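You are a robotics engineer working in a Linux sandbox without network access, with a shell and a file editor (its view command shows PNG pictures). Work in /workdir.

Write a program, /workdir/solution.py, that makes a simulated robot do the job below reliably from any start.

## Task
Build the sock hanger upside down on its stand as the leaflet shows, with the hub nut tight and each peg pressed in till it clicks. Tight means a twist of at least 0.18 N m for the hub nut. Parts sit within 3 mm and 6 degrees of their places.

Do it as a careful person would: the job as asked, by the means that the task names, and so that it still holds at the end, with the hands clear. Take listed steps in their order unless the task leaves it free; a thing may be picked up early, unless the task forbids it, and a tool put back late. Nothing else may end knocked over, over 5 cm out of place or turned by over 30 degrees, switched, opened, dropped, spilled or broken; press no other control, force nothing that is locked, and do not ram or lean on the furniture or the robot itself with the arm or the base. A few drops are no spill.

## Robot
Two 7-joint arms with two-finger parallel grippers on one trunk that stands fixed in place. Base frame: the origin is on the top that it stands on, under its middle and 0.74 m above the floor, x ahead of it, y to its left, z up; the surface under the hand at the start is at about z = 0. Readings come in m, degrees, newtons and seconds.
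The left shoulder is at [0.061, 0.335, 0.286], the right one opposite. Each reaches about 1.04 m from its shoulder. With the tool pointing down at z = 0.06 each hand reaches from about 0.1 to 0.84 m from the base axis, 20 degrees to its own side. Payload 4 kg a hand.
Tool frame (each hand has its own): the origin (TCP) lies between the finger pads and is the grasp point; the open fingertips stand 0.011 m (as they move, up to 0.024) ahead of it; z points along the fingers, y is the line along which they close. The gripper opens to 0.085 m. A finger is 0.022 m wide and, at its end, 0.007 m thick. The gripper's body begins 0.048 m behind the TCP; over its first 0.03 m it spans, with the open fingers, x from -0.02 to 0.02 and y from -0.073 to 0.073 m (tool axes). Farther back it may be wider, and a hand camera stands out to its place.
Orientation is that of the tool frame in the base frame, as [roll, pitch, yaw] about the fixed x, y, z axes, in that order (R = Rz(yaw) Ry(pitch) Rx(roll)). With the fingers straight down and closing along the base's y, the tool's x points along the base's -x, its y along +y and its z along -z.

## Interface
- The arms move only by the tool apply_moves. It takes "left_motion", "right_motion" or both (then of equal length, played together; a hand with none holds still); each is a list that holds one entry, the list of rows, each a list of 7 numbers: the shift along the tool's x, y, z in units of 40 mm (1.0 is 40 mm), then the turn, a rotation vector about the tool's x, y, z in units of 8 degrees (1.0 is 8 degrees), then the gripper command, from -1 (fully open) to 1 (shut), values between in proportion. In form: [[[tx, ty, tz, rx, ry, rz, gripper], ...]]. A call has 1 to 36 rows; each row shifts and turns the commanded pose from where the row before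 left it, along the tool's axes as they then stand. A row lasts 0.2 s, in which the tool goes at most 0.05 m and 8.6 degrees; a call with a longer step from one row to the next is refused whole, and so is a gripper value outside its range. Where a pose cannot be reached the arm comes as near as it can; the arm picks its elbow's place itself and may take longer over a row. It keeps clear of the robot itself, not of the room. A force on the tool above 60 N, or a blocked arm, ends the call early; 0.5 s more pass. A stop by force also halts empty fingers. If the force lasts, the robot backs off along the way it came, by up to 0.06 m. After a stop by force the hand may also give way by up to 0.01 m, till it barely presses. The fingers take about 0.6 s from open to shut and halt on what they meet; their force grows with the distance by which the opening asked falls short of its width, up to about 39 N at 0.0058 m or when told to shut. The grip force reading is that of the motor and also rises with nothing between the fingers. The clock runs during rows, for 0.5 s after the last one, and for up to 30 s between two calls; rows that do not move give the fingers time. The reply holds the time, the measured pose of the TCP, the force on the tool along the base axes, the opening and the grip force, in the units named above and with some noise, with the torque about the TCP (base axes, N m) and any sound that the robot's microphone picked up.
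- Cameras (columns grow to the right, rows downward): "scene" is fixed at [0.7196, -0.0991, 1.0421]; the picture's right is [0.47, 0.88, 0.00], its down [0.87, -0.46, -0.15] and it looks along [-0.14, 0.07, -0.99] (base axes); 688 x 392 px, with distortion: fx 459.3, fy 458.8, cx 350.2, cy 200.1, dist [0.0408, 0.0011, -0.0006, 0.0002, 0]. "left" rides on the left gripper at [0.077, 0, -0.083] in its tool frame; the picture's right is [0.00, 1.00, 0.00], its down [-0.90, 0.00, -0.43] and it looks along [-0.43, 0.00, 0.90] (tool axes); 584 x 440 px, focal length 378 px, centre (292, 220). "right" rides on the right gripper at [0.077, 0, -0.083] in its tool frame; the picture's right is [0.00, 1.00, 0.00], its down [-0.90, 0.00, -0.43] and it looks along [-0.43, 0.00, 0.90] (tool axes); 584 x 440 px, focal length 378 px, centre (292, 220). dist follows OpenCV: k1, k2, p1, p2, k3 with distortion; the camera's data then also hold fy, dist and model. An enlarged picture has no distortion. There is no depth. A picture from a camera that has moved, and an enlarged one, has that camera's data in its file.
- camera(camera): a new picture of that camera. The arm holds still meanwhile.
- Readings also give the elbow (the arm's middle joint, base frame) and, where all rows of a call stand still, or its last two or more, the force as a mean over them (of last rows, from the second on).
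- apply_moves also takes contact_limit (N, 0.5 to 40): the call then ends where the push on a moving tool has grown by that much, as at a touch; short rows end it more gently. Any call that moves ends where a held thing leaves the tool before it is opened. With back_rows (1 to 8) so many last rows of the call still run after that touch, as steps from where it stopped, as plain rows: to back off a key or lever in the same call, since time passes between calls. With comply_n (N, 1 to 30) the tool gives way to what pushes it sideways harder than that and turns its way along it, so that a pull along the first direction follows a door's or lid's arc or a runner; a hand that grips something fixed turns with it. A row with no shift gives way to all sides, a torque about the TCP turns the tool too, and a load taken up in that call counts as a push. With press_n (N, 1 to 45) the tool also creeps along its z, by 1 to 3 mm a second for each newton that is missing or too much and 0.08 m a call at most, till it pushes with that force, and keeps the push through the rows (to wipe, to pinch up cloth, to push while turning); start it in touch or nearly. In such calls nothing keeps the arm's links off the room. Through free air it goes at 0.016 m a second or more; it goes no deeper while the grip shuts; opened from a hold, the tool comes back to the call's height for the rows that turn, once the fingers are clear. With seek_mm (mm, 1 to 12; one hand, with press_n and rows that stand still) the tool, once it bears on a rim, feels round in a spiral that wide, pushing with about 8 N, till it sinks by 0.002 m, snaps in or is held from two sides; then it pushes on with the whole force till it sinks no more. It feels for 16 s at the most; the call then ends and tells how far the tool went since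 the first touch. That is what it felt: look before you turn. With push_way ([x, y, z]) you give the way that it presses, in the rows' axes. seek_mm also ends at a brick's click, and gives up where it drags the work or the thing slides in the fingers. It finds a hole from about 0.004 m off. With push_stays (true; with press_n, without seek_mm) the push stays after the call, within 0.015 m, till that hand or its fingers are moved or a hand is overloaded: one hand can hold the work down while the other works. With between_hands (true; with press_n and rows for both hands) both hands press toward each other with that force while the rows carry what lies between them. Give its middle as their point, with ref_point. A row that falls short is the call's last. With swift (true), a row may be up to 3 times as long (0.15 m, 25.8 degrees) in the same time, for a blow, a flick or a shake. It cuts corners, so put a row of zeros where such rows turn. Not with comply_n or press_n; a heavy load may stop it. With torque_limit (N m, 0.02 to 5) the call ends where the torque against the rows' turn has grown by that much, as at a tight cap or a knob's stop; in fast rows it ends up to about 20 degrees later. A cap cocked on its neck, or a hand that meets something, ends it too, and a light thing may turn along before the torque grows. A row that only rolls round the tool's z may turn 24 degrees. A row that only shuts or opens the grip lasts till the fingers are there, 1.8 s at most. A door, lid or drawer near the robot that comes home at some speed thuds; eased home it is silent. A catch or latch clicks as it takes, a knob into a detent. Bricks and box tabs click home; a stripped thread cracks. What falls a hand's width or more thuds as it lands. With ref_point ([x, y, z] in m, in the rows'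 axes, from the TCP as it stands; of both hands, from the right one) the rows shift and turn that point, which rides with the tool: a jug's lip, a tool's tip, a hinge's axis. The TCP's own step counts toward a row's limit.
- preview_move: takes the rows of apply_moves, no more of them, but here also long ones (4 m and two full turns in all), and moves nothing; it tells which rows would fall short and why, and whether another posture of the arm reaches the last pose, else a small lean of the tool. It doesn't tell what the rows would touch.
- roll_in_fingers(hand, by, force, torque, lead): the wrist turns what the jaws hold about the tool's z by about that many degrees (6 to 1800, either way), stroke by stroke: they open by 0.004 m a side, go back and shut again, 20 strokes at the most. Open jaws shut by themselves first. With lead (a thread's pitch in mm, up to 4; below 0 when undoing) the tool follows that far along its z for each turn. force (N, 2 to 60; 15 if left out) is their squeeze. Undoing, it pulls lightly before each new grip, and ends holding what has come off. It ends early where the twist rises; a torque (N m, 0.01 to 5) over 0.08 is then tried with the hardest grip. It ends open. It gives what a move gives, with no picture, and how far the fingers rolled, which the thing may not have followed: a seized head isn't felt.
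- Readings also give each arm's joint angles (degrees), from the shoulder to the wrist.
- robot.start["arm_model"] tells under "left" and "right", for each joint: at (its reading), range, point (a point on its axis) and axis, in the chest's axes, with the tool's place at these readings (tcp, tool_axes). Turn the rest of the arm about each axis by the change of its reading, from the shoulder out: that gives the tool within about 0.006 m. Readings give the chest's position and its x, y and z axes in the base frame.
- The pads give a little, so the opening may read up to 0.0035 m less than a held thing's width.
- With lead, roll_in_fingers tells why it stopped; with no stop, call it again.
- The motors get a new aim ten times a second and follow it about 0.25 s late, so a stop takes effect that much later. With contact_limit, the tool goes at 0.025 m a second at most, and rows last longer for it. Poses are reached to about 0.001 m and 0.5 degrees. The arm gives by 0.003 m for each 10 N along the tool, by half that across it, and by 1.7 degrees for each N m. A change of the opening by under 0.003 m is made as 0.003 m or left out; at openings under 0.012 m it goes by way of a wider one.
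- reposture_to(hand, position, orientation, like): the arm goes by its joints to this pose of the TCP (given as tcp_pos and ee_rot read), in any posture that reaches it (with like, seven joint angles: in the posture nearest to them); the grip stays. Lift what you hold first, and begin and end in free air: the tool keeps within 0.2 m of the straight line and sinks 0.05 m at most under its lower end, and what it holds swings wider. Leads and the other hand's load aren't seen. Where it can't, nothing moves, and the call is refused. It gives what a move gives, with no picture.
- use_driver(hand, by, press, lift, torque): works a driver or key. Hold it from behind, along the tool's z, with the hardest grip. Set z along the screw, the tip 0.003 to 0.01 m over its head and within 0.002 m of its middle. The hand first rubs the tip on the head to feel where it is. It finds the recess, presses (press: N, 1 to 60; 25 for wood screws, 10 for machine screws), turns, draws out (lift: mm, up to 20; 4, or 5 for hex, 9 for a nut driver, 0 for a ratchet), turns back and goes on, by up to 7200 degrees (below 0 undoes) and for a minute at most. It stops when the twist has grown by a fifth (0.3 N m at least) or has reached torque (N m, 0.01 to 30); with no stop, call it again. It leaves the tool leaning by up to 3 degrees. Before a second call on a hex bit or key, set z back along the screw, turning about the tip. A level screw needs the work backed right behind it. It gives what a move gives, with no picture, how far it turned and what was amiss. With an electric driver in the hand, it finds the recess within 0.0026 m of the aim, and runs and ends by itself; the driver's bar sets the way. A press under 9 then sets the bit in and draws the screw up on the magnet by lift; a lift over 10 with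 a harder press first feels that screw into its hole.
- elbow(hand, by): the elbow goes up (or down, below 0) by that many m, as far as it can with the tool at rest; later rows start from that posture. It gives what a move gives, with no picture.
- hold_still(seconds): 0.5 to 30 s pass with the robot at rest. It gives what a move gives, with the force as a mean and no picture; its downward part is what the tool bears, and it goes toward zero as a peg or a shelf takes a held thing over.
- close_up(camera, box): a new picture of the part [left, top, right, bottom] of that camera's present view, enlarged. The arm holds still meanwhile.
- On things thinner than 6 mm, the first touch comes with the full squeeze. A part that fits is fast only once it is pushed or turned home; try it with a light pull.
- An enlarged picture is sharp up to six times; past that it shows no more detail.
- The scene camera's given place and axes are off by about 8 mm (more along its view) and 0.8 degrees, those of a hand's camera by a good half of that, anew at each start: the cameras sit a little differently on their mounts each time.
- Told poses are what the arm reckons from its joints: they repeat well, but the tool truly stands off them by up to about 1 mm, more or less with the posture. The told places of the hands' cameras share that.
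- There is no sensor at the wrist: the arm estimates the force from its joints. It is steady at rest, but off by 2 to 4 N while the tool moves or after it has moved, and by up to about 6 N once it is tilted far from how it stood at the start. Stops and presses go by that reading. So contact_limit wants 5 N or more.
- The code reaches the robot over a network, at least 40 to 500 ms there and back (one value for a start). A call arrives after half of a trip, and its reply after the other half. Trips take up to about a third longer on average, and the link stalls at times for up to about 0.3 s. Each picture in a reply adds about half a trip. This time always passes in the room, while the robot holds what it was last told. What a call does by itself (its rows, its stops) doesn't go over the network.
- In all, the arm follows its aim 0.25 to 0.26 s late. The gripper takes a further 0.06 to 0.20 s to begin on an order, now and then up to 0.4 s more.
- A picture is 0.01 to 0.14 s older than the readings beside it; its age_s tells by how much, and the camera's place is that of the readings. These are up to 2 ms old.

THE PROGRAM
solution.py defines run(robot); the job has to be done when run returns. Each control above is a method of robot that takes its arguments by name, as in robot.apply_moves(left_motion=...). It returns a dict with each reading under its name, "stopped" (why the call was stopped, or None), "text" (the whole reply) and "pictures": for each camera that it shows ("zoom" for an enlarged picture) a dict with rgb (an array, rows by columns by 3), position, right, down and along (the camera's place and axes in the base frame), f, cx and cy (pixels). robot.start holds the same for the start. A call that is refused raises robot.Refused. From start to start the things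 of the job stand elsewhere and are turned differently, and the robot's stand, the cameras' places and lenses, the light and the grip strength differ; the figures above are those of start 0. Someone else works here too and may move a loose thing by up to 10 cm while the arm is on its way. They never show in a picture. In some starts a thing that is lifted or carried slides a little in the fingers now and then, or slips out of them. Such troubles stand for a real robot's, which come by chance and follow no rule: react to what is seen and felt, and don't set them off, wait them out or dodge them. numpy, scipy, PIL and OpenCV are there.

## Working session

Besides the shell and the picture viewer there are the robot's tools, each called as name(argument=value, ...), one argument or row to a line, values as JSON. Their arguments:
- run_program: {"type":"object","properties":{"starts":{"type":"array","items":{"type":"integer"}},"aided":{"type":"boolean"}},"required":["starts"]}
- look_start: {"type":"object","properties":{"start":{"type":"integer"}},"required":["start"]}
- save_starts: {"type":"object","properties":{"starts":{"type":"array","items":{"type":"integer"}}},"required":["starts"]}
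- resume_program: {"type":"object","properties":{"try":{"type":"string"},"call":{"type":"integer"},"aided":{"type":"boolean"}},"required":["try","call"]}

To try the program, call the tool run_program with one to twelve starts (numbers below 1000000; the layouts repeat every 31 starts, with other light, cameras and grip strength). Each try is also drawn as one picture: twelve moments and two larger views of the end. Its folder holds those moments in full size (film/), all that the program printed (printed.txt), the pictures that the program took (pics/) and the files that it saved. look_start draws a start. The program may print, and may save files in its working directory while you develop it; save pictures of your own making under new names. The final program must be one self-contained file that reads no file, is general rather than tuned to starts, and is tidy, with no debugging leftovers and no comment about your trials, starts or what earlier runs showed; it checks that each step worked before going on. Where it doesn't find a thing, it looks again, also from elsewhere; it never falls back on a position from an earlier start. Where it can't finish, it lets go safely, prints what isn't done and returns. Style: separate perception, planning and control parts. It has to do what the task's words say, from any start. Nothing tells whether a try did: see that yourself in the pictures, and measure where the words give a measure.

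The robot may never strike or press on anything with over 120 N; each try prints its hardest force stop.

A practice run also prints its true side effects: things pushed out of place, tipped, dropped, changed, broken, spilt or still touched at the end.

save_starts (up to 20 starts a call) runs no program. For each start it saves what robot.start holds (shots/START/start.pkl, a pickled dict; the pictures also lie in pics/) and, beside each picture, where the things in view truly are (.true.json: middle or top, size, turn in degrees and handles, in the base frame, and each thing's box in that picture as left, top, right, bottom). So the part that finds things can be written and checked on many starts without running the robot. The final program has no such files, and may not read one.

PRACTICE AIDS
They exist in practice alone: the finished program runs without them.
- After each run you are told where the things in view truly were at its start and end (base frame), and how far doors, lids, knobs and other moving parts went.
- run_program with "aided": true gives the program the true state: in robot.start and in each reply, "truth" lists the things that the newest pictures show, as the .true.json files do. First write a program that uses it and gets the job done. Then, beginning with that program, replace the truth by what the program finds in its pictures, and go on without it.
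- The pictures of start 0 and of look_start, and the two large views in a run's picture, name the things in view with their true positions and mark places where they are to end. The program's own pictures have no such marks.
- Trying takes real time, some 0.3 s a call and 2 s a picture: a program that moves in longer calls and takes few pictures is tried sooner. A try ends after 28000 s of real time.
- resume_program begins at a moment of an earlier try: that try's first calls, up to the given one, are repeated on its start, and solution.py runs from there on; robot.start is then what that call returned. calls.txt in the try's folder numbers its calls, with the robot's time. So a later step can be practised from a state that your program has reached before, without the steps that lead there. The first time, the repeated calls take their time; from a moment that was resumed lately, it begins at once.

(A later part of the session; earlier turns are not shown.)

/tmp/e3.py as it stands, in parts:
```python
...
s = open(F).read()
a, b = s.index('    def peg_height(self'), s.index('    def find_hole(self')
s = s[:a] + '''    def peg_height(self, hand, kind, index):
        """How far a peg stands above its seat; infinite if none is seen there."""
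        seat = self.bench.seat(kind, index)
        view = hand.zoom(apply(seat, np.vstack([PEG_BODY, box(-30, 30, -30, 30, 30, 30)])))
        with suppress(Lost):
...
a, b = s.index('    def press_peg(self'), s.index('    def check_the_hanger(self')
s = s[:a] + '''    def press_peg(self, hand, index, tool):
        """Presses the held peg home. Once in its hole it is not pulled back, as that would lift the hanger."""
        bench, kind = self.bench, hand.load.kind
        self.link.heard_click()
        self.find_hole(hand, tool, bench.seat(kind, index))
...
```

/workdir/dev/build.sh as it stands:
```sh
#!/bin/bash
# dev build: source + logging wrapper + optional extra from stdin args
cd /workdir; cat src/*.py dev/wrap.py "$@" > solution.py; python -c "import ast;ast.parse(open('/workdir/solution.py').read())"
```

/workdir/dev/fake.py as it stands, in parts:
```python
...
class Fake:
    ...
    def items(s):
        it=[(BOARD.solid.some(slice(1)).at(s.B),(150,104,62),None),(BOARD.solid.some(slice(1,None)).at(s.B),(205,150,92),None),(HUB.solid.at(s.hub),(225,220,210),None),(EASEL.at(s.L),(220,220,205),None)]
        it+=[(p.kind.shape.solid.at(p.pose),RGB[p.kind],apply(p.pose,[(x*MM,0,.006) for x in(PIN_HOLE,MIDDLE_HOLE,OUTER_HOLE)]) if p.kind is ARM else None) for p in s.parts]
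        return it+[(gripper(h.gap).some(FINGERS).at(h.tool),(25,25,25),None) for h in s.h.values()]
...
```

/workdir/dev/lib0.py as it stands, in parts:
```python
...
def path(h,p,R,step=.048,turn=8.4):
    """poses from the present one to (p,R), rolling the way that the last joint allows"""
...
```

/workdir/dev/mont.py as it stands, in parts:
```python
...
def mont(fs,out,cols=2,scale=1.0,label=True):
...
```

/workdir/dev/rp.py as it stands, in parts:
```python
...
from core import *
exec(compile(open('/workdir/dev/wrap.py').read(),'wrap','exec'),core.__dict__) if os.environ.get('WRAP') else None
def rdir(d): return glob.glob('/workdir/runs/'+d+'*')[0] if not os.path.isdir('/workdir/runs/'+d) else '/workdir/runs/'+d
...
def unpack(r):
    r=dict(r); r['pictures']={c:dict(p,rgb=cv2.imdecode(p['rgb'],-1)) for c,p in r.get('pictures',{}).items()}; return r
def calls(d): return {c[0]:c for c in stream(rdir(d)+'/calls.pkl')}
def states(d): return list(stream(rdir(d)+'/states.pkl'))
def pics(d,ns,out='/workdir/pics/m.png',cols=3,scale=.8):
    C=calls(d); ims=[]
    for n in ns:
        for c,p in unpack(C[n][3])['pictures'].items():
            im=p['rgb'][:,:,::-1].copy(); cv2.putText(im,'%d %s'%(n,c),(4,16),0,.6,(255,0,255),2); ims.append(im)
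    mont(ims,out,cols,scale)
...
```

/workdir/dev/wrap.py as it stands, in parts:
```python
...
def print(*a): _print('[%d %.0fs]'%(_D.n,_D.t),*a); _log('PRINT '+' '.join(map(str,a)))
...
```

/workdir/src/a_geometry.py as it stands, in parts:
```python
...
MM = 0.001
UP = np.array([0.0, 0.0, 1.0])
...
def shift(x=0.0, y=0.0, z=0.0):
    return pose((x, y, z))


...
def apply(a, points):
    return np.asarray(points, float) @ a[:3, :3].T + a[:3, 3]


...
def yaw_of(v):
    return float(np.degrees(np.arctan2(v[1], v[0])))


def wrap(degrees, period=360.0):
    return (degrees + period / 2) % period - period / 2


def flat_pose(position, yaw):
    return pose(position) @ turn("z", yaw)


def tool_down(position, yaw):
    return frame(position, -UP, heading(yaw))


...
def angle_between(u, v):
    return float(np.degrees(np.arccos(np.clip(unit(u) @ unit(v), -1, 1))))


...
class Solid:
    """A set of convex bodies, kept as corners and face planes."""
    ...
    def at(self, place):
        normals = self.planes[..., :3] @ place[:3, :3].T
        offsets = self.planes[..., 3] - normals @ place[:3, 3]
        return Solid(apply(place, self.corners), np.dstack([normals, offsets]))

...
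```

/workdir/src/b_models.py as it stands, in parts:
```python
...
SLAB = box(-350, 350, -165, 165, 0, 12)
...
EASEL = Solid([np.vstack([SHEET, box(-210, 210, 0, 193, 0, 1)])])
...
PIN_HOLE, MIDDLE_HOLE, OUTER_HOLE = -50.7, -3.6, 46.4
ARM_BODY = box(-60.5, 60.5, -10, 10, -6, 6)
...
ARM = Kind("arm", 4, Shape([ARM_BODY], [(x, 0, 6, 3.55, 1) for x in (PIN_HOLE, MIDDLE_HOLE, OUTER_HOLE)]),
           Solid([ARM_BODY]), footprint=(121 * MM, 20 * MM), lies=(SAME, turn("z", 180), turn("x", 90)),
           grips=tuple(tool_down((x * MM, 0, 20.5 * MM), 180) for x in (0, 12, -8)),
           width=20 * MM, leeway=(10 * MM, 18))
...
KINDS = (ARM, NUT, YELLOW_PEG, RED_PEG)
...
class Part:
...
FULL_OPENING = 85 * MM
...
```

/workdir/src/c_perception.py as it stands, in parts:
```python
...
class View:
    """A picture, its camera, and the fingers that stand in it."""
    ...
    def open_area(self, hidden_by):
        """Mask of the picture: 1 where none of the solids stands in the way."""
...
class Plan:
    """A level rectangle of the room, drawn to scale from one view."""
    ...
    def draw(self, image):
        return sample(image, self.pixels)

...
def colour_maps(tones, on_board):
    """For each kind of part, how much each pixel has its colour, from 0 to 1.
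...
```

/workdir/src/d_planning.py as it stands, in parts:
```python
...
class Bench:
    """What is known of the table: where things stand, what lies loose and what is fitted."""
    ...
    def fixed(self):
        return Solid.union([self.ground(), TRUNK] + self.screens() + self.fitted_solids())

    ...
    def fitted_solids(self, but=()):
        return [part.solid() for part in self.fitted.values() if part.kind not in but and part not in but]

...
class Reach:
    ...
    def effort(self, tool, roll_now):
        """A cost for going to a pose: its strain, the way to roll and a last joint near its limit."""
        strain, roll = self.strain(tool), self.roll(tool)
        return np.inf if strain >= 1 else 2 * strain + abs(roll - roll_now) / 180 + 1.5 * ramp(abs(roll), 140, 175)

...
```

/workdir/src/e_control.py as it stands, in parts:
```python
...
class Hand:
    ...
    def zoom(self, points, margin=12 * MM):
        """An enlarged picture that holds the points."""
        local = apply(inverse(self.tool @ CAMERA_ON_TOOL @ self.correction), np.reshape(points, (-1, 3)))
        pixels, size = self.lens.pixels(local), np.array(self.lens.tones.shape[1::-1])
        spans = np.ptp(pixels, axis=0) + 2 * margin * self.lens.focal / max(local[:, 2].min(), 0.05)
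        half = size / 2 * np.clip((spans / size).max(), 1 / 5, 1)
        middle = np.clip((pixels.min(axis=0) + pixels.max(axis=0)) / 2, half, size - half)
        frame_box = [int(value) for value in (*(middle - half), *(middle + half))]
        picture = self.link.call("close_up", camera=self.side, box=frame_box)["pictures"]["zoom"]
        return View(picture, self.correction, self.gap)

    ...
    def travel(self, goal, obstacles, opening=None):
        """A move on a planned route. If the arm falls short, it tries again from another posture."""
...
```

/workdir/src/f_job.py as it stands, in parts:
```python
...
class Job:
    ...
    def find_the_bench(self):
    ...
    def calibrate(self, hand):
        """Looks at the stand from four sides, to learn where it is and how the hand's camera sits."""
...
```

View /workdir/pics/m.png

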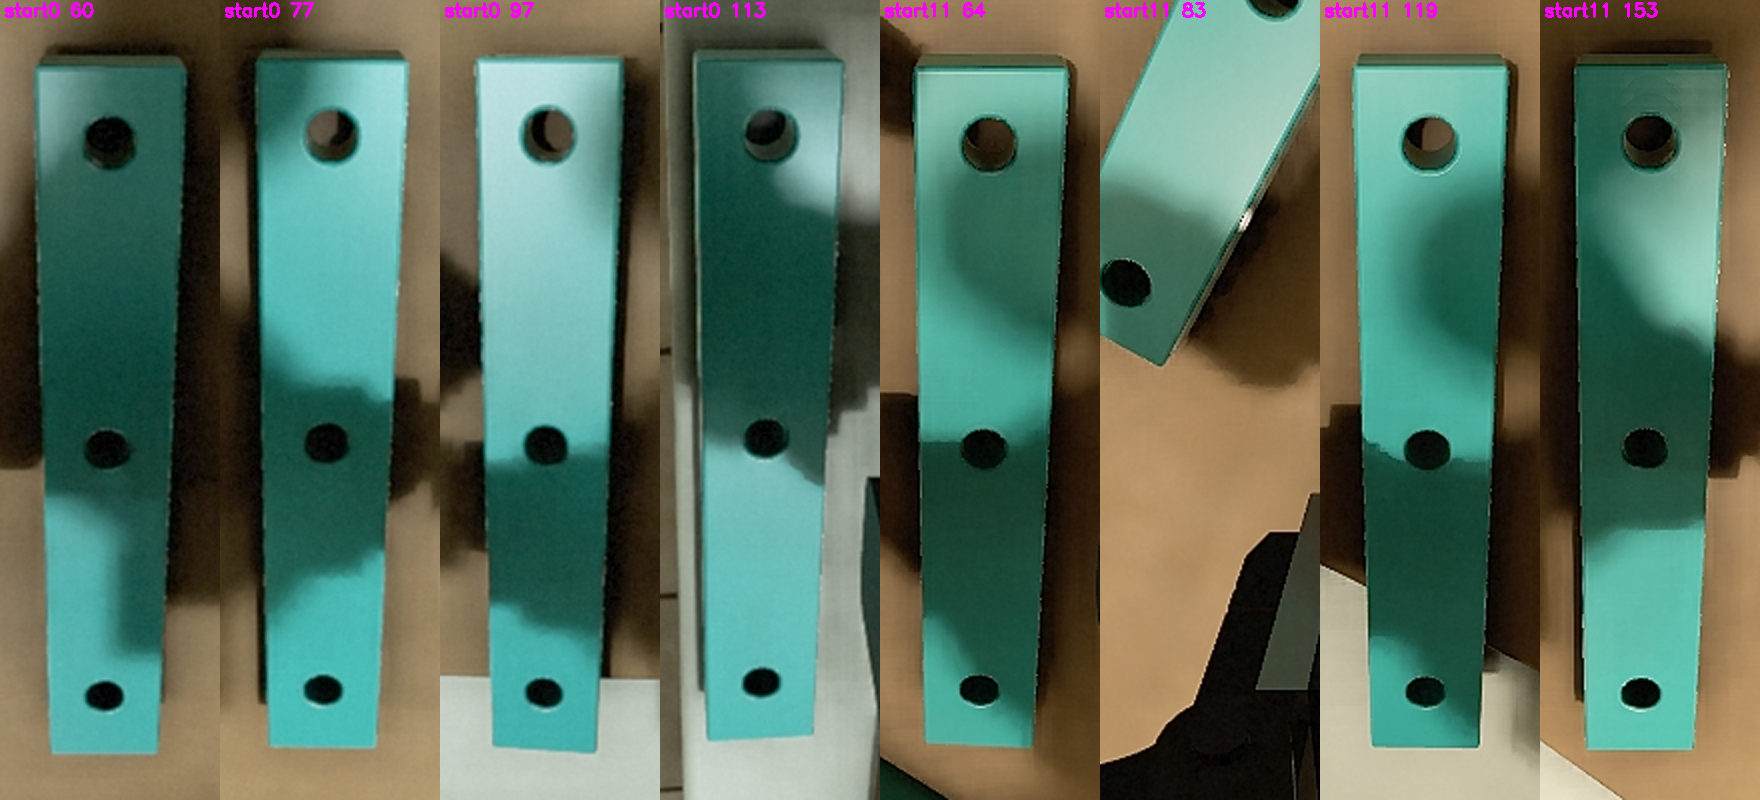

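```bash
cd /workdir; cat > /tmp/x.py <<'EOF'

def _plain_run(robot):
    job = Job(robot); job.find_the_bench(); hand = job.hands[1]; job.calibrate(hand)
    for pos, yaw in (((0.696,-0.295,0.006),90),((0.518,-0.334,0.018),3)):
        arm = flat_pose(pos, yaw)
        for x in (PIN_HOLE, MIDDLE_HOLE, OUTER_HOLE):
            spot = apply(arm, (x*MM,0,6*MM))
            tools=[tool_down(spot+0.032*UP, yaw+by)@shift(x=-0.05) for by in (0,180)]
            tool=min(tools,key=lambda t:hand.reach.effort(t,0))
            hand.travel(tool, job.bench.fixed(), FULL_OPENING)
            hand.zoom([spot], 12*MM)
        spot = apply(arm,(0,0,0))
        for by in (90,270):
            tool = tool_down(spot+0.04*UP, yaw+by)@shift(x=0.03)
            hand.travel(tool, job.bench.fixed(), FULL_OPENING)
            hand.zoom(apply(arm,ARM_BODY), 3*MM)
EOF
dev/build.sh /tmp/x.py
```

```text
(no output)
```

run_program(
  starts=[0],
  aided=true,
)

```text
start 0: the program ran to its end; ended at 56 s after 33 calls; force stops 0; side effects: none; picture: runs/013_start0/film.png
truly, at the start (base frame, m): hanger arm middle [0.545, -0.253, 0.018], turned 148.0 degrees; hanger arm middle [0.696, -0.295, 0.006], turned 90.0 degrees; hanger arm middle [0.518, -0.334, 0.018], turned 3.0 degrees; hanger arm middle [0.393, -0.223, 0.018], turned 177.0 degrees; swivel peg middle [0.36, 0.069, 0.019], turned -81.0 degrees; swivel peg middle [0.66, -0.051, 0.019], turned 19.0 degrees; swivel peg middle [0.645, 0.133, 0.019], turned -51.0 degrees; swivel peg middle [0.432, -0.066, 0.019], turned 123.0 degrees; swivel peg middle [0.529, -0.036, 0.019], turned 40.0 degrees; swivel peg middle [0.519, 0.234, 0.019], turned 173.0 degrees; swivel peg middle [0.555, 0.194, 0.019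], turned -135.0 degrees; swivel peg middle [0.371, 0.168, 0.019], turned 178.0 degrees; hub nut middle [0.658, -0.16, 0.023], turned -112.0 degrees; hanger hub middle [0.505, -0.11, 0.055], turned 135.0 degrees; hanger work board middle [0.505, -0.11, 0.038], turned 90.0 degrees; sock hanger leaflet middle [0.176, -0.018, 0.133], turned 91.0 degrees
truly, at the end (base frame, m): hanger arm middle [0.545, -0.253, 0.018], turned 148.0 degrees; hanger arm middle [0.696, -0.295, 0.006], turned 90.0 degrees; hanger arm middle [0.518, -0.334, 0.018], turned 3.0 degrees; hanger arm middle [0.393, -0.223, 0.018], turned 177.0 degrees; swivel peg middle [0.36, 0.069, 0.019], turned -81.0 degrees; swivel peg middle [0.66, -0.051, 0.019], turned 19.0 degrees; swivel peg middle [0.645, 0.133, 0.019], turned -51.0 degrees; swivel peg middle [0.432, -0.066, 0.019], turned 123.0 degrees; swivel peg middle [0.529, -0.036, 0.019], turned 40.0 degrees; swivel peg middle [0.519, 0.234, 0.019], turned 173.0 degrees; swivel peg middle [0.555, 0.194, 0.019], turned -135.0 degrees; swivel peg middle [0.371, 0.168, 0.019], turned 178.0 degrees; hub nut middle [0.658, -0.16, 0.023], turned -112.0 degrees; hanger hub middle [0.505, -0.11, 0.055], turned 135.0 degrees; hanger work board middle [0.505, -0.11, 0.038], turned 90.0 degrees
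calls 33, t 56, cpu 3
```

```bash
cd /workdir/dev; cat > /tmp/a.py <<'EOF'
import sys; sys.path.insert(0,'/workdir/dev')
from rp import *
C=calls('013_start0'); ims=[]
for n in C:
    if C[n][1]=='close_up':
        im=unpack(C[n][3])['pictures']['zoom']['rgb'][:,:,::-1]; im=(255*(im/255.)**.6).astype(np.uint8); k=len(ims)%5
        im=im[70:370,142:442].copy() if k<3 else cv2.resize(im,(398,300))
        cv2.putText(im,'%d'%n,(4,16),0,.6,(255,0,255),2); ims.append(im)
cv2.imwrite('/workdir/pics/m.png',np.vstack([np.hstack(ims[:5]),np.hstack(ims[5:])]))
EOF
python /tmp/a.py
```

```text
(no output)
```

View /workdir/pics/m.png

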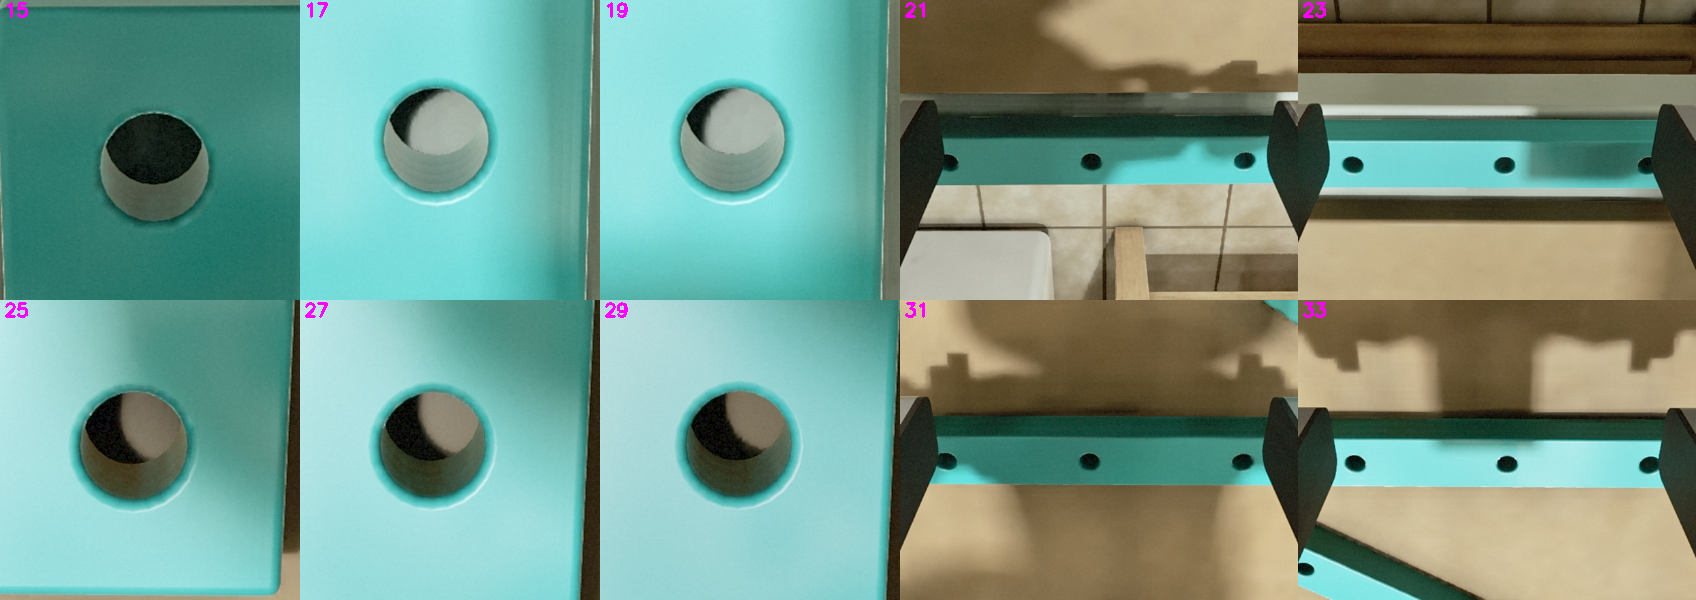

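```bash
cd /workdir/dev; cat > /tmp/a.py <<'EOF'
import sys; sys.path.insert(0,'/workdir/dev')
from rp import *
for d in sys.argv[1:]:
    print(d); last=None
    for st in states(d):
        B,L,H,loose,fit=st['bench']
        if ('arm',3) not in fit: continue
        row=' '.join('%5.1f'%wrap(yaw_of(fit['arm',i][1][:3,0])-yaw_of(H[:3,0]),90) for i in range(4))+' | hub %5.1f'%wrap(yaw_of(H[:3,0])-yaw_of(B[:3,0])-45,90)
        if row!=last: print('  %3d n=%2d %s %s'%(st['n'],len(fit),'T' if st['tight'] else ' ',row))
        last=row
EOF
python /tmp/a.py 012_start2 012_start4; cd ..; dev/ts 012_start2 186 205 | grep -v "^[0-9]* # . mv[0-9]* <" | head -40
```

```text
012_start2
  148 n= 4    -2.6  -2.0  -2.1   0.4 | hub  -3.6
  150 n= 4    -2.4  -1.5  -1.5   0.2 | hub  -3.4
  169 n= 5    -1.9  -1.0  -0.9   0.7 | hub  -3.9
  200 n= 5 T  -1.2  -0.9  -1.7   0.8 | hub   0.3
  229 n= 6 T  -1.2  -0.9  -1.7   0.8 | hub   1.2
  259 n= 7 T  -1.2  -0.9  -1.7   0.8 | hub  -0.4
  294 n= 8 T  -1.2  -0.9  -1.7   0.8 | hub   0.4
  324 n= 9 T  -1.2  -0.9  -1.7   0.8 | hub   0.2
  354 n=10 T  -1.2  -0.9  -1.7   0.8 | hub   1.8
  419 n=12 T  -1.2  -0.9  -1.7   0.8 | hub   0.9
  460 n=13 T  -1.2  -0.9  -1.7   0.8 | hub   1.0
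012_start4
  148 n= 4    -0.3   0.7   1.0  -0.2 | hub  -5.0
  150 n= 4    -2.3  -1.8  -1.7  -2.4 | hub  -2.7
  185 n= 5    -2.1  -1.5  -1.5  -2.2 | hub  -2.9
  215 n= 5 T  -2.5  -2.1  -1.1  -1.7 | hub   0.4
  257 n= 6 T  -2.5  -2.1  -1.1  -1.7 | hub   0.5
  288 n= 7 T  -2.5  -2.1  -1.1  -1.7 | hub   0.9
  339 n= 8 T  -2.5  -2.1  -1.1  -1.7 | hub   1.2
  405 n= 9 T  -2.5  -2.1  -1.1  -1.7 | hub   1.7
  437 n=10 T  -2.5  -2.1  -1.1  -1.7 | hub   1.2
  470 n=11 T  -2.5  -2.1  -1.1  -1.7 | hub   2.1
  510 n=12 T  -3.1  -2.0  -0.8  -1.4 | hub  -0.7
  542 n=13 T  -3.1  -2.0  -0.8  -1.4 | hub  -0.4
186 # L mv13 torque_limit=0.4 <505.8 -2.5 117.2 y-100.3 t1> g26.9 F[-2, 1, 0] the torque grew by the amount asked; the commanded pose is now
186 turn_against -> True
186 nut_on_stud (left)
189 fit_pose -> (<505.5 -1.8 87.5 y176.9 t0>, 0.6608)
189 nut_on_stud -> hub nut<505.5 -1.8 87.5 y176.9 t0> s0.66
189 PRINT The hub nut is tight.
189 straighten ()
191 fit_pose -> (<433.8 3.5 81.4 y175.6 t0>, 0.9619)
191 fit_pose -> (<500.0 -72.8 81.4 y-93.8 t0>, 0.916)
191 fit_pose -> (<576.0 -7.4 81.4 y-4.5 t0>, 0.8349)
191 fit_pose -> (<508.6 69.2 81.4 y88.0 t0>, 0.8299)
194 # L mv2 cl=6 <505.4 -2.2 115.8 y-47.9 t0> g42.5 F[-2, -1, -1] 
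194 feel -> -0.0001606
195 shut_on -> True
196 # L mv2 torque_limit=0.15 <505.5 -2.0 116.1 y-44.3 t0> g27.5 F[-1, 0, 0] 
196 turn_against -> False
200 fit_pose -> (<435.0 -1.3 81.4 y179.9 t0>, 0.8983)
200 fit_pose -> (<505.6 -72.6 81.4 y-89.7 t0>, 0.9373)
200 fit_pose -> (<576.9 -2.2 81.4 y-0.5 t0>, 0.8838)
200 fit_pose -> (<504.2 69.3 81.4 y92.0 t0>, 0.7071)
200 fit (yellow peg, 0)
201 inspect (right, yellow<421.2 -85.4 18.6 y-179.8 t86> s0.89)
203 fit_pose -> (<506.0 -3.8 -0.6 y134.8 t0>, 0.7422)
203 find_parts -> (yellow<424.5 -88.3 18.5 y176.8 t87> s0.88, red<360.2 60.9 18.5 y-153.2 t87> s0.65)
204 locate -> yellow<421.3 -87.8 18.8 y178.9 t87> s0.86
204 inspect -> yellow<421.3 -87.8 18.8 y178.9 t87> s0.86
204 plan_grasp -> Grasp(<415.2 -87.6 39.3 y178.9 t3> o26 w12 c0.5)
```

```bash
cd /workdir; dev/ts 012_start11 82 96 130 | grep -v "find_parts\|locate"; echo; dev/ts 012_start0 13 56 130 | grep -v "^[0-9]* # . mv[0-9]* <\|fit_pose\|find_parts" | head -50
```

```text
82 # R mv3 <534.2 -260.1 66.0 y-67.1 t3> g34.3 F[-1, -1, -1] 
83 fit_pose -> (<536.2 -259.5 17.3 y112.8 t3>, 0.618)
84 # R mv2 <534.7 -260.3 54.8 y-67.1 t3> g34.3 F[0, -1, 0] 
84 approach -> <535.4 -259.8 38.3 y-67.2 t3>
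85 # R mv2 cl=6 <534.9 -259.8 38.0 y-67.1 t3> g34.3 F[-1, -1, 1] 
85 feel -> -0.0002958
86 # R mv1 <534.9 -259.7 38.1 y-67.1 t3> g20.4 F[-1, -1, 1] 
86 shut_on -> True
87 # R mv2 <533.7 -260.6 65.6 y-67.1 t3> g20.4 F[-1, -1, 0] 
87 line_up (right, 1)
88 # R mv17 <450.0 -56.2 131.8 y40.2 t0> g20.4 F[0, -1, 0] 
89 fit_load -> (Load(arm [-1.5, -0.3, 21.7, -0.2, 179.4, -0.1] w20), 0.5721)
89 fit_pose -> (<504.3 -9.7 75.0 y130.5 t0>, 0.765)
89 fit_pose -> (<504.4 -9.7 75.0 y129.8 t0>, 0.7697)
89 fit_pose -> (<504.3 -9.7 75.0 y131.0 t0>, 0.8006)
89 line_up -> <451.3 -56.2 102.7 y41.1 t1>
89 lay_arm (right, 1, <451.3 -56.2 102.7 y41.1 t1>)
90 # R mv2 <451.0 -56.6 117.4 y41.2 t1> g20.4 F[-1, -1, 0] 
91 # R mv2 <451.0 -56.4 117.8 y41.2 t0> g20.4 F[-2, 0, 0] 
92 # R mv2 cl=6 <451.5 -55.6 102.0 y41.2 t0> g20.1 F[0, -1, 1] TOUCH
92 feel -> 0.001282
93 # R mv1 <451.5 -55.6 101.9 y41.2 t0> g34.0 F[0, -2, 0] 
94 # R mv2 <451.0 -56.2 148.0 y41.1 t1> g34.0 F[-3, -1, -1] 
95 fit_pose -> (<449.8 -56.9 80.9 y-138.9 t0>, 0.2073)
95 PRINT Trying again: the arm does not lie true on its pin.
95 fit (arm, 1)
95 inspect (right, arm<588.3 -317.2 18.6 y-98.9 t5> s1.00)
96 # R mv8 <588.0 -318.1 138.5 y80.9 t0> g85.2 F[2, 0, 0] 

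14 calibrate -> (<2.3 5.5 -1.2 y-0.3 t0>, <505.0 -109.0 0.6 y90.6 t0>, <505.0 -109.1 76.6 y135.6 t0>, 0.7498)
14 calibrate (right)
23 calibrate -> (<-1.3 3.6 -6.8 y-0.2 t0>, <504.9 -109.7 -1.1 y90.4 t0>, <504.9 -109.8 74.9 y135.3 t0>, 0.7199)
23 clear_the_stand ()
23 plan_grasp -> Grasp(<657.3 -158.7 40.5 y30.4 t0> o42 w28 c0.1)
23 plan_grasp -> Grasp(<657.3 -158.7 40.5 y30.4 t0> o42 w28 c0.1)
23 plan_grasp -> Grasp(<653.0 -51.2 38.6 y18.4 t3> o26 w12 c2.5)
23 plan_grasp -> Grasp(<668.1 -46.2 38.6 y18.4 t3> o26 w12 c2.2)
23 inspect (right, red<429.5 -68.5 18.0 y126.4 t87> s0.68)
26 locate -> red<431.5 -65.8 18.9 y-56.6 t88> s0.73
26 inspect -> red<431.5 -65.8 18.9 y-56.6 t88> s0.73
26 plan_grasp -> Grasp(<419.1 -73.4 34.3 y-145.7 t26> o81 w67 c12.5)
26 plan_drag -> (<431.6 -77.5 51.7 y30.0 t15>, [-0.043, -0.025, 0.0])
26 drag (right, red<431.5 -65.8 18.9 y-56.6 t88> s0.73, <431.6 -77.5 51.7 y30.0 t15>, [-0.043, -0.025, 0.0])
28 # R mv2 cl=6 <433.4 -76.3 53.2 y29.6 t15> g0.0 F[0, 0, 1] TOUCH
28 feel -> 0.005917
29 # R mv10 cl=20 <388.9 -101.2 50.5 y29.7 t15> g0.0 
30 PRINT Trying again: the red peg had to be drawn clear first.
30 clear_the_stand ()
30 plan_grasp -> Grasp(<657.3 -158.7 40.5 y30.4 t0> o42 w28 c0.1)
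30 plan_grasp -> Grasp(<657.3 -158.7 40.5 y30.4 t0> o42 w28 c0.1)
30 plan_grasp -> Grasp(<653.0 -51.2 38.6 y18.4 t3> o26 w12 c2.5)
30 plan_grasp -> Grasp(<668.1 -46.2 38.6 y18.4 t3> o26 w12 c2.2)
30 plan_grasp -> Grasp(<386.0 -94.5 40.9 y123.3 t10> o26 w12 c3.1)
30 plan_grasp -> Grasp(<381.8 -88.1 40.9 y123.3 t10> o26 w12 c3.3)
30 inspect (right, yellow<529.3 -32.2 18.3 y-143.6 t87> s0.86)
33 locate -> yellow<528.6 -35.5 19.0 y-139.5 t88> s0.86
33 inspect -> yellow<528.6 -35.5 19.0 y-139.5 t88> s0.86
33 plan_grasp -> Grasp(<521.4 -30.6 41.8 y40.5 t20> o26 w12 c5.7)
37 approach -> <521.1 -30.4 41.9 y40.8 t20>
38 # R mv2 cl=6 <521.5 -30.3 41.3 y40.5 t20> g25.7 F[-2, 0, 0] 
38 feel -> -0.0006177
39 shut_on -> True
40 put_aside (right)
40 plan_put_aside -> <404.2 -388.1 42.2 y-45.0 t3>
42 # R mv2 cl=6 <403.3 -386.8 41.8 y-45.1 t3> g12.1 F[-1, 0, 2] TOUCH
42 feel -> 0.01157
44 plan_grasp -> Grasp(<657.3 -158.7 40.5 y30.4 t0> o42 w28 c0.1)
44 plan_grasp -> Grasp(<657.3 -158.7 40.5 y30.4 t0> o42 w28 c0.1)
44 plan_grasp -> Grasp(<653.0 -51.2 38.6 y18.4 t3> o26 w12 c2.5)
44 plan_grasp -> Grasp(<668.1 -46.2 38.6 y18.4 t3> o26 w12 c2.2)
44 plan_grasp -> Grasp(<386.0 -94.5 40.9 y123.3 t10> o26 w12 c3.1)
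44 plan_grasp -> Grasp(<381.8 -88.1 40.9 y123.3 t10> o26 w12 c3.3)
44 turn_hub_to_its_stop ()
50 # R mv2 cl=6 <504.8 -110.0 111.4 y0.6 t0> g30.0 F[-1, 1, 0] 
50 feel -> -0.0002505
51 shut_on -> True
52 # R mv4 torque_limit=0.25 <504.6 -109.8 111.2 y-6.2 t0> g7.0 F[0, 1, 0] 
52 turn_against -> False
55 fit (arm, 0)
```

```bash
cd /workdir/dev; cat > /tmp/a.py <<'EOF'
import sys; sys.path.insert(0,'/workdir/dev')
from rp import *
ims=[]
for d,ns in (('012_start11',(81,89,95)),('012_start0',(25,32,422))):
    C=calls(d)
    for n in ns:
        for c,p in unpack(C[n][3])['pictures'].items():
            im=p['rgb'][:,:,::-1].copy(); cv2.putText(im,'%s %d'%(d[4:],n),(4,16),0,.6,(255,0,255),2); ims.append(im)
mont(ims,'/workdir/pics/m.png',3,0.9)
EOF
python /tmp/a.py; cd ..; dev/ts 012_start11 78 81 130 | grep "locate\|inspect\|plan_"
```

```text
78 inspect (right, arm<519.6 -218.2 19.4 y-65.5 t3> s0.94)
81 locate -> arm<588.3 -317.2 18.6 y-98.9 t5> s1.00
81 locate -> arm<536.3 -259.4 17.3 y112.9 t3> s0.79
81 locate -> arm<515.8 -210.2 18.2 y112.9 t5> s0.67
81 locate -> yellow<484.9 -292.4 18.1 y-92.7 t87> s0.89
81 inspect -> arm<536.3 -259.4 17.3 y112.9 t3> s0.79
81 plan_grasp -> Grasp(<535.5 -259.8 38.3 y-67.1 t3> o34 w20 c0.2)
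```

View /workdir/pics/m.png

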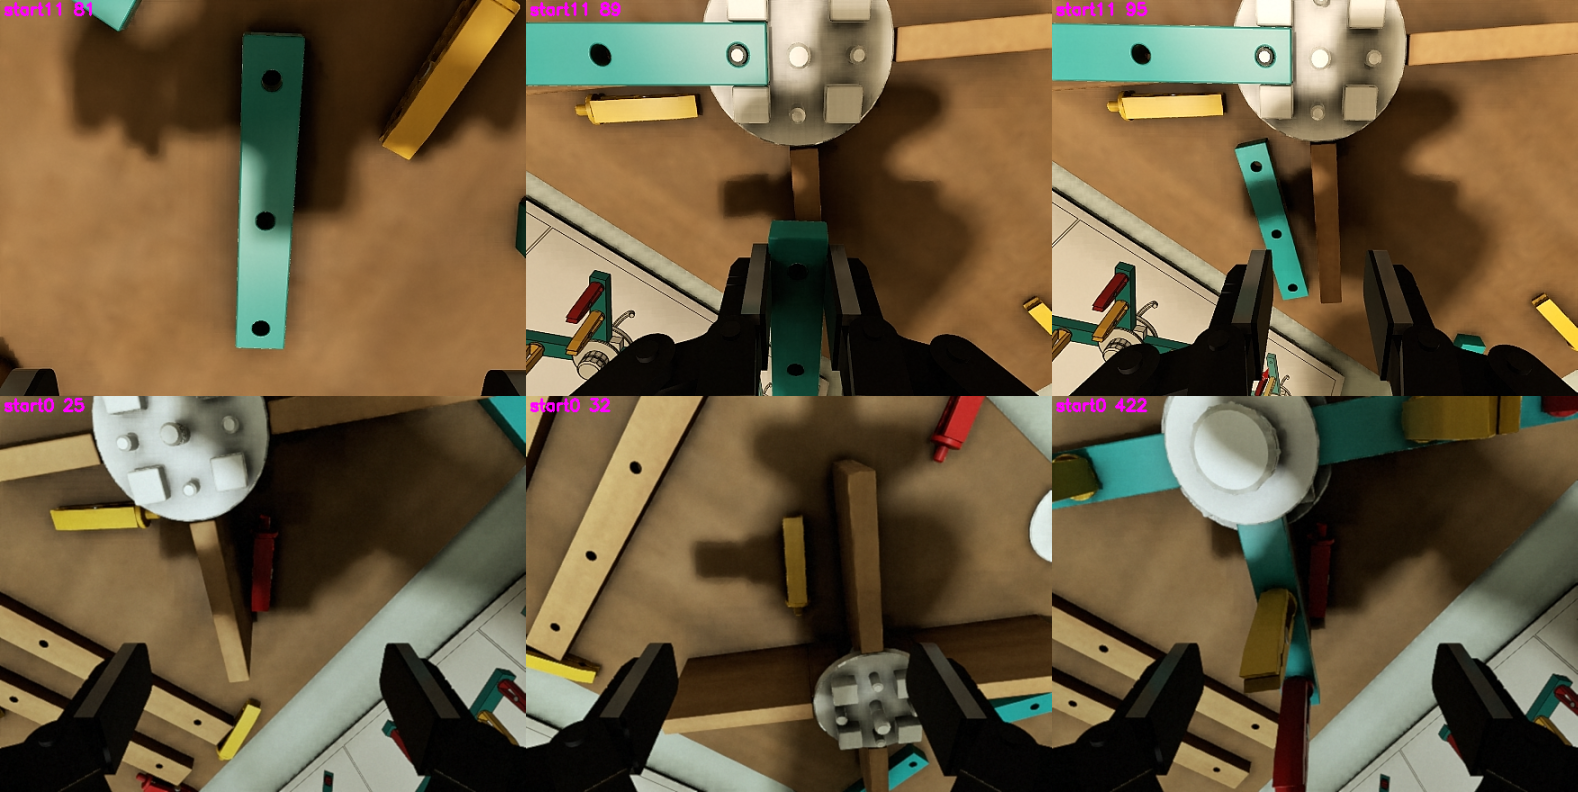

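```bash
cd /workdir; dev/ts 012_start11 78 81 200 | grep "find_parts"; dev/ts 012_start4 37 50 130 | grep -v "^[0-9]* # . mv[0-9]* <\|plan_grasp"; dev/ts 012_start4 343 374 130 | grep -v "^[0-9]* # . mv[0-9]* <\|find_parts"; echo; for k in arm "hub nut" "peg"; do echo $k: $(grep -h "fit_load -> (Load([a-z]* *$k\|fit_load -> (Load($k" runs/01[12]*/trace.txt | sed 's/.*, //; s/)//' | sort -n | awk '{printf "%.2f ",$1}' | cut -c1-200); done; cd dev;  cat > /tmp/a.py <<'EOF'
import sys; sys.path.insert(0,'/workdir/dev')
from rp import *
pics('012_start4',[45,360,371],cols=3,scale=.9)
EOF
python /tmp/a.py
```

```text
80 find_parts -> (arm<530.6 -241.8 17.9 y108.1 t0> s0.39, arm<508.5 -195.8 17.9 y108.1 t0> s0.56, arm<384.6 -274.0 17.9 y-149.9 t0> s0.48, yellow<482.4 -291.8 18.0 y-95.9 t87> s0.85)
38 fit_pose -> (<504.5 -10.6 75.0 y134.9 t0>, 0.3991)
38 fit_pose -> (<504.4 -10.6 75.0 y134.5 t0>, 0.3872)
38 fit_pose -> (<504.3 -10.9 74.9 y135.8 t0>, 0.381)
40 # L mv2 cl=6 <504.2 -10.4 111.7 y0.1 t0> g30.4 F[0, 1, 1] 
40 feel -> 2.001e-05
41 shut_on -> True
42 # L mv4 torque_limit=0.25 <504.5 -10.2 112.0 y-6.9 t0> g7.3 F[0, 0, 2] 
42 turn_against -> False
45 fit_pose -> (<505.2 -10.6 75.0 y132.6 t0>, 0.3377)
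45 fit_pose -> (<504.4 -10.3 75.1 y130.1 t0>, 0.376)
45 fit_pose -> (<505.3 -10.7 75.0 y138.9 t0>, 0.2588)
45 PRINT Trying again: the hub was not made out.
45 take_stock ()
47 fit_pose -> (<506.1 -10.4 0.5 y90.1 t0>, 0.7738)
47 turn_hub_to_its_stop ()
49 fit_pose -> (<505.9 -10.7 76.6 y129.9 t0>, 0.5688)
49 fit_pose -> (<505.9 -10.7 76.6 y129.7 t0>, 0.5573)
49 fit_pose -> (<505.9 -10.7 76.6 y130.3 t0>, 0.5576)
344 fit_pose -> (<507.3 173.2 31.2 y89.5 t88>, 0.4467)
347 approach -> <507.6 179.6 51.6 y89.5 t2>
348 # L mv2 cl=6 <507.8 179.8 52.0 y89.5 t2> g26.4 F[1, -1, 1] 
348 feel -> 0.0003952
349 shut_on -> True
350 hand_over (left, right)
350 plan_handover -> (<505.7 228.0 109.8 y90.5 t45>, <-40.5 -0.0 20.6 y-0.0 t90>)
352 fit_load -> (Load(yellow peg [3.0, 0.4, 19.5, -128.7, -0.5, -125.4] w12), 0.7362)
354 # R mv2 cl=6 <506.2 186.4 123.5 y90.0 t46> g29.9 F[1, -3, 4] 
354 feel -> 0.0001876
355 shut_on -> True
358 line_up (right, 3)
360 fit_load -> (Load(yellow peg [-13.3, 0.8, 44.1, -39.1, 0.3, 175.2] w12), 0.7226)
360 fit_pose -> (<554.1 39.5 82.4 y44.9 t0>, 0.9151)
360 line_up -> <546.4 32.7 158.4 y44.4 t25>
360 press_peg (right, 3, <546.4 32.7 158.4 y44.4 t25>)
360 find_hole (right, <546.4 32.7 158.4 y44.4 t25>, <551.6 37.0 112.8 y44.9 t0>)
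364 # R mv2 cl=6 <546.2 32.6 157.8 y44.6 t26> g12.1 F[0, 0, 2] TOUCH
364 feel -> 0.008513
365 # R mv8 press_n=36 <547.3 33.5 155.1 y44.9 t27> g12.1 F[-9, -9, 33] 
367 press -> False
368 # R mv8 press_n=44 <544.9 32.0 126.0 y44.9 t26> g12.1 F[-7, -8, 19] 
369 press -> False
370 fit_pose -> (<554.3 40.0 82.4 y45.4 t0>, 0.9643)
370 fit_pose -> (<551.7 37.5 112.3 y46.5 t0>, 0.4168)
370 fit_pose -> (<551.7 37.5 117.7 y45.9 t0>, 0.4338)
370 fit_pose -> (<551.7 37.5 121.6 y45.9 t0>, 0.5023)
370 peg_height -> 0.008868
371 press_peg -> False
371 line_up (right, 3)
373 fit_load -> (Load(yellow peg [-24.2, 0.8, 34.1, -82.4, 0.4, 159.3] w12), 0.6331)
373 fit_pose -> (<554.2 39.9 82.4 y45.4 t0>, 0.5397)
373 fit_pose -> (<556.6 37.5 82.4 y43.0 t0>, 0.2988)
373 fit_pose -> (<552.3 42.3 82.4 y47.8 t0>, 0.1575)
373 fit_pose -> (<556.8 37.4 82.4 y40.4 t0>, 0.1759)
373 fit_pose -> (<549.6 44.1 82.4 y50.4 t0>, 0.1101)
373 PRINT Trying again: the arms were not made out.
373 put_aside (right)
373 plan_put_aside -> <558.4 -301.0 28.8 y-135.0 t45>
374 PRINT Trying again: the yellow peg slipped out of the right hand.

arm: 0.57 0.73 0.75 0.76 0.78 0.78 0.78 0.78 0.79 0.80 0.80 0.80 0.82 0.82 0.82 0.83 0.84 0.84 0.84 0.85 0.85 0.85 0.86 0.86 0.86 0.86 0.86 0.87 0.87 0.87 0.87 0.90 0.90
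hub nut: 0.59 0.60 0.61 0.64 0.66 0.66 0.66 0.67
peg: 0.40 0.57 0.59 0.61 0.63 0.64 0.66 0.66 0.66 0.67 0.67 0.68 0.68 0.68 0.69 0.69 0.69 0.69 0.69 0.69 0.69 0.70 0.70 0.70 0.70 0.70 0.70 0.70 0.71 0.71 0.71 0.71 0.72 0.72 0.72 0.72 0.72 0.72 0.72 0.72
```

View /workdir/pics/m.png

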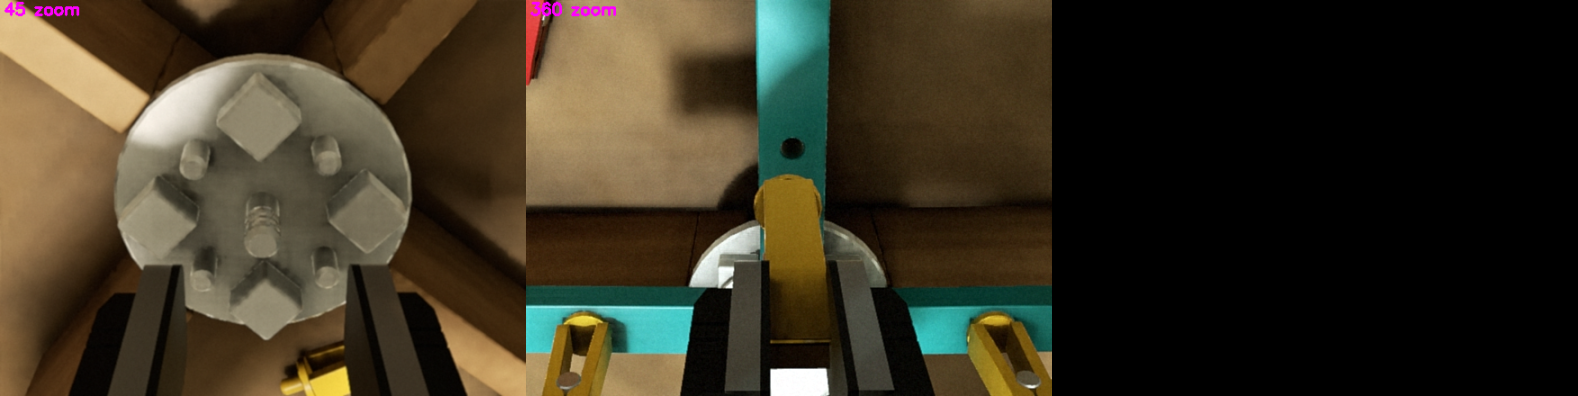

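```bash
cd /workdir/dev; cat >> rp.py <<'EOF'
def bench_at(d,n):
    st=[s for s in states(d) if s['n']<=n][-1]; K={k.name:k for k in KINDS}; part=lambda p:Part(K[p[0]],p[1],p[2]); b=st['bench']
    return Bench(b[0],b[1],b[2],[part(p) for p in b[3]],{(K[k[0]],k[1]):part(p) for k,p in b[4].items()}),st
def view_at(C,n,st):
    side=C[n][2]['camera']; p=list(unpack(C[n][3])['pictures'].values())[0]
    if side=='scene': return View(p)
    m=max(k for k in C if k<=n and isinstance(C[k][3],dict) and side+'_finger_gap' in C[k][3])
    return View(p,st['hands'][side=='right'][0],min(C[m][3][side+'_finger_gap'],.085))
def f(T): return '<%.1f %.1f %.1f y%.1f t%.0f>'%(*(T[:3,3]*1000),yaw_of(T[:3,0] if abs(T[2,2])>.5 else T[:3,2]),min(angle_between(T[:3,2],UP),angle_between(T[:3,2],-UP)))
EOF
sed -i '/^if __name__/d' rp.py; echo "if __name__=='__main__': pics(sys.argv[1],[int(a) for a in sys.argv[2:]],cols=3 if len(sys.argv)>6 else 2)" >> rp.py
cat > /tmp/a.py <<'EOF'
import sys; sys.path.insert(0,'/workdir/dev')
from rp import *
d='012_start11'; C=calls(d); b,st=bench_at(d,80); v=view_at(C,80,st)
plan = Plan(v, b.board @ shift(y=0.04, z=.019), 0.52, 0.3, 2 * MM)
tones = plan.draw(cv2.GaussianBlur(v.tones, (0, 0), 1)); usable = plan.draw(v.open_area([EASEL.at(b.leaflet)]))
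on_board = plan.draw(v.open_area([Solid([SLAB]).at(b.board)])) < 0.5
m=colour_maps(tones,on_board&(usable>.5))[ARM]
u2=plan.draw(v.open_area(b.fitted_solids()))
crop=lambda a:cv2.resize(a[30:230,40:300],None,fx=2,fy=2)
g=lambda a:np.dstack([(a*255).astype(np.uint8)]*3)
cv2.imwrite('/workdir/pics/m.png',np.hstack([crop(tones[...,::-1].astype(np.uint8)),crop(g(m)),crop(g(usable*u2))]))
EOF
python /tmp/a.py
```

```text
(no output)
```

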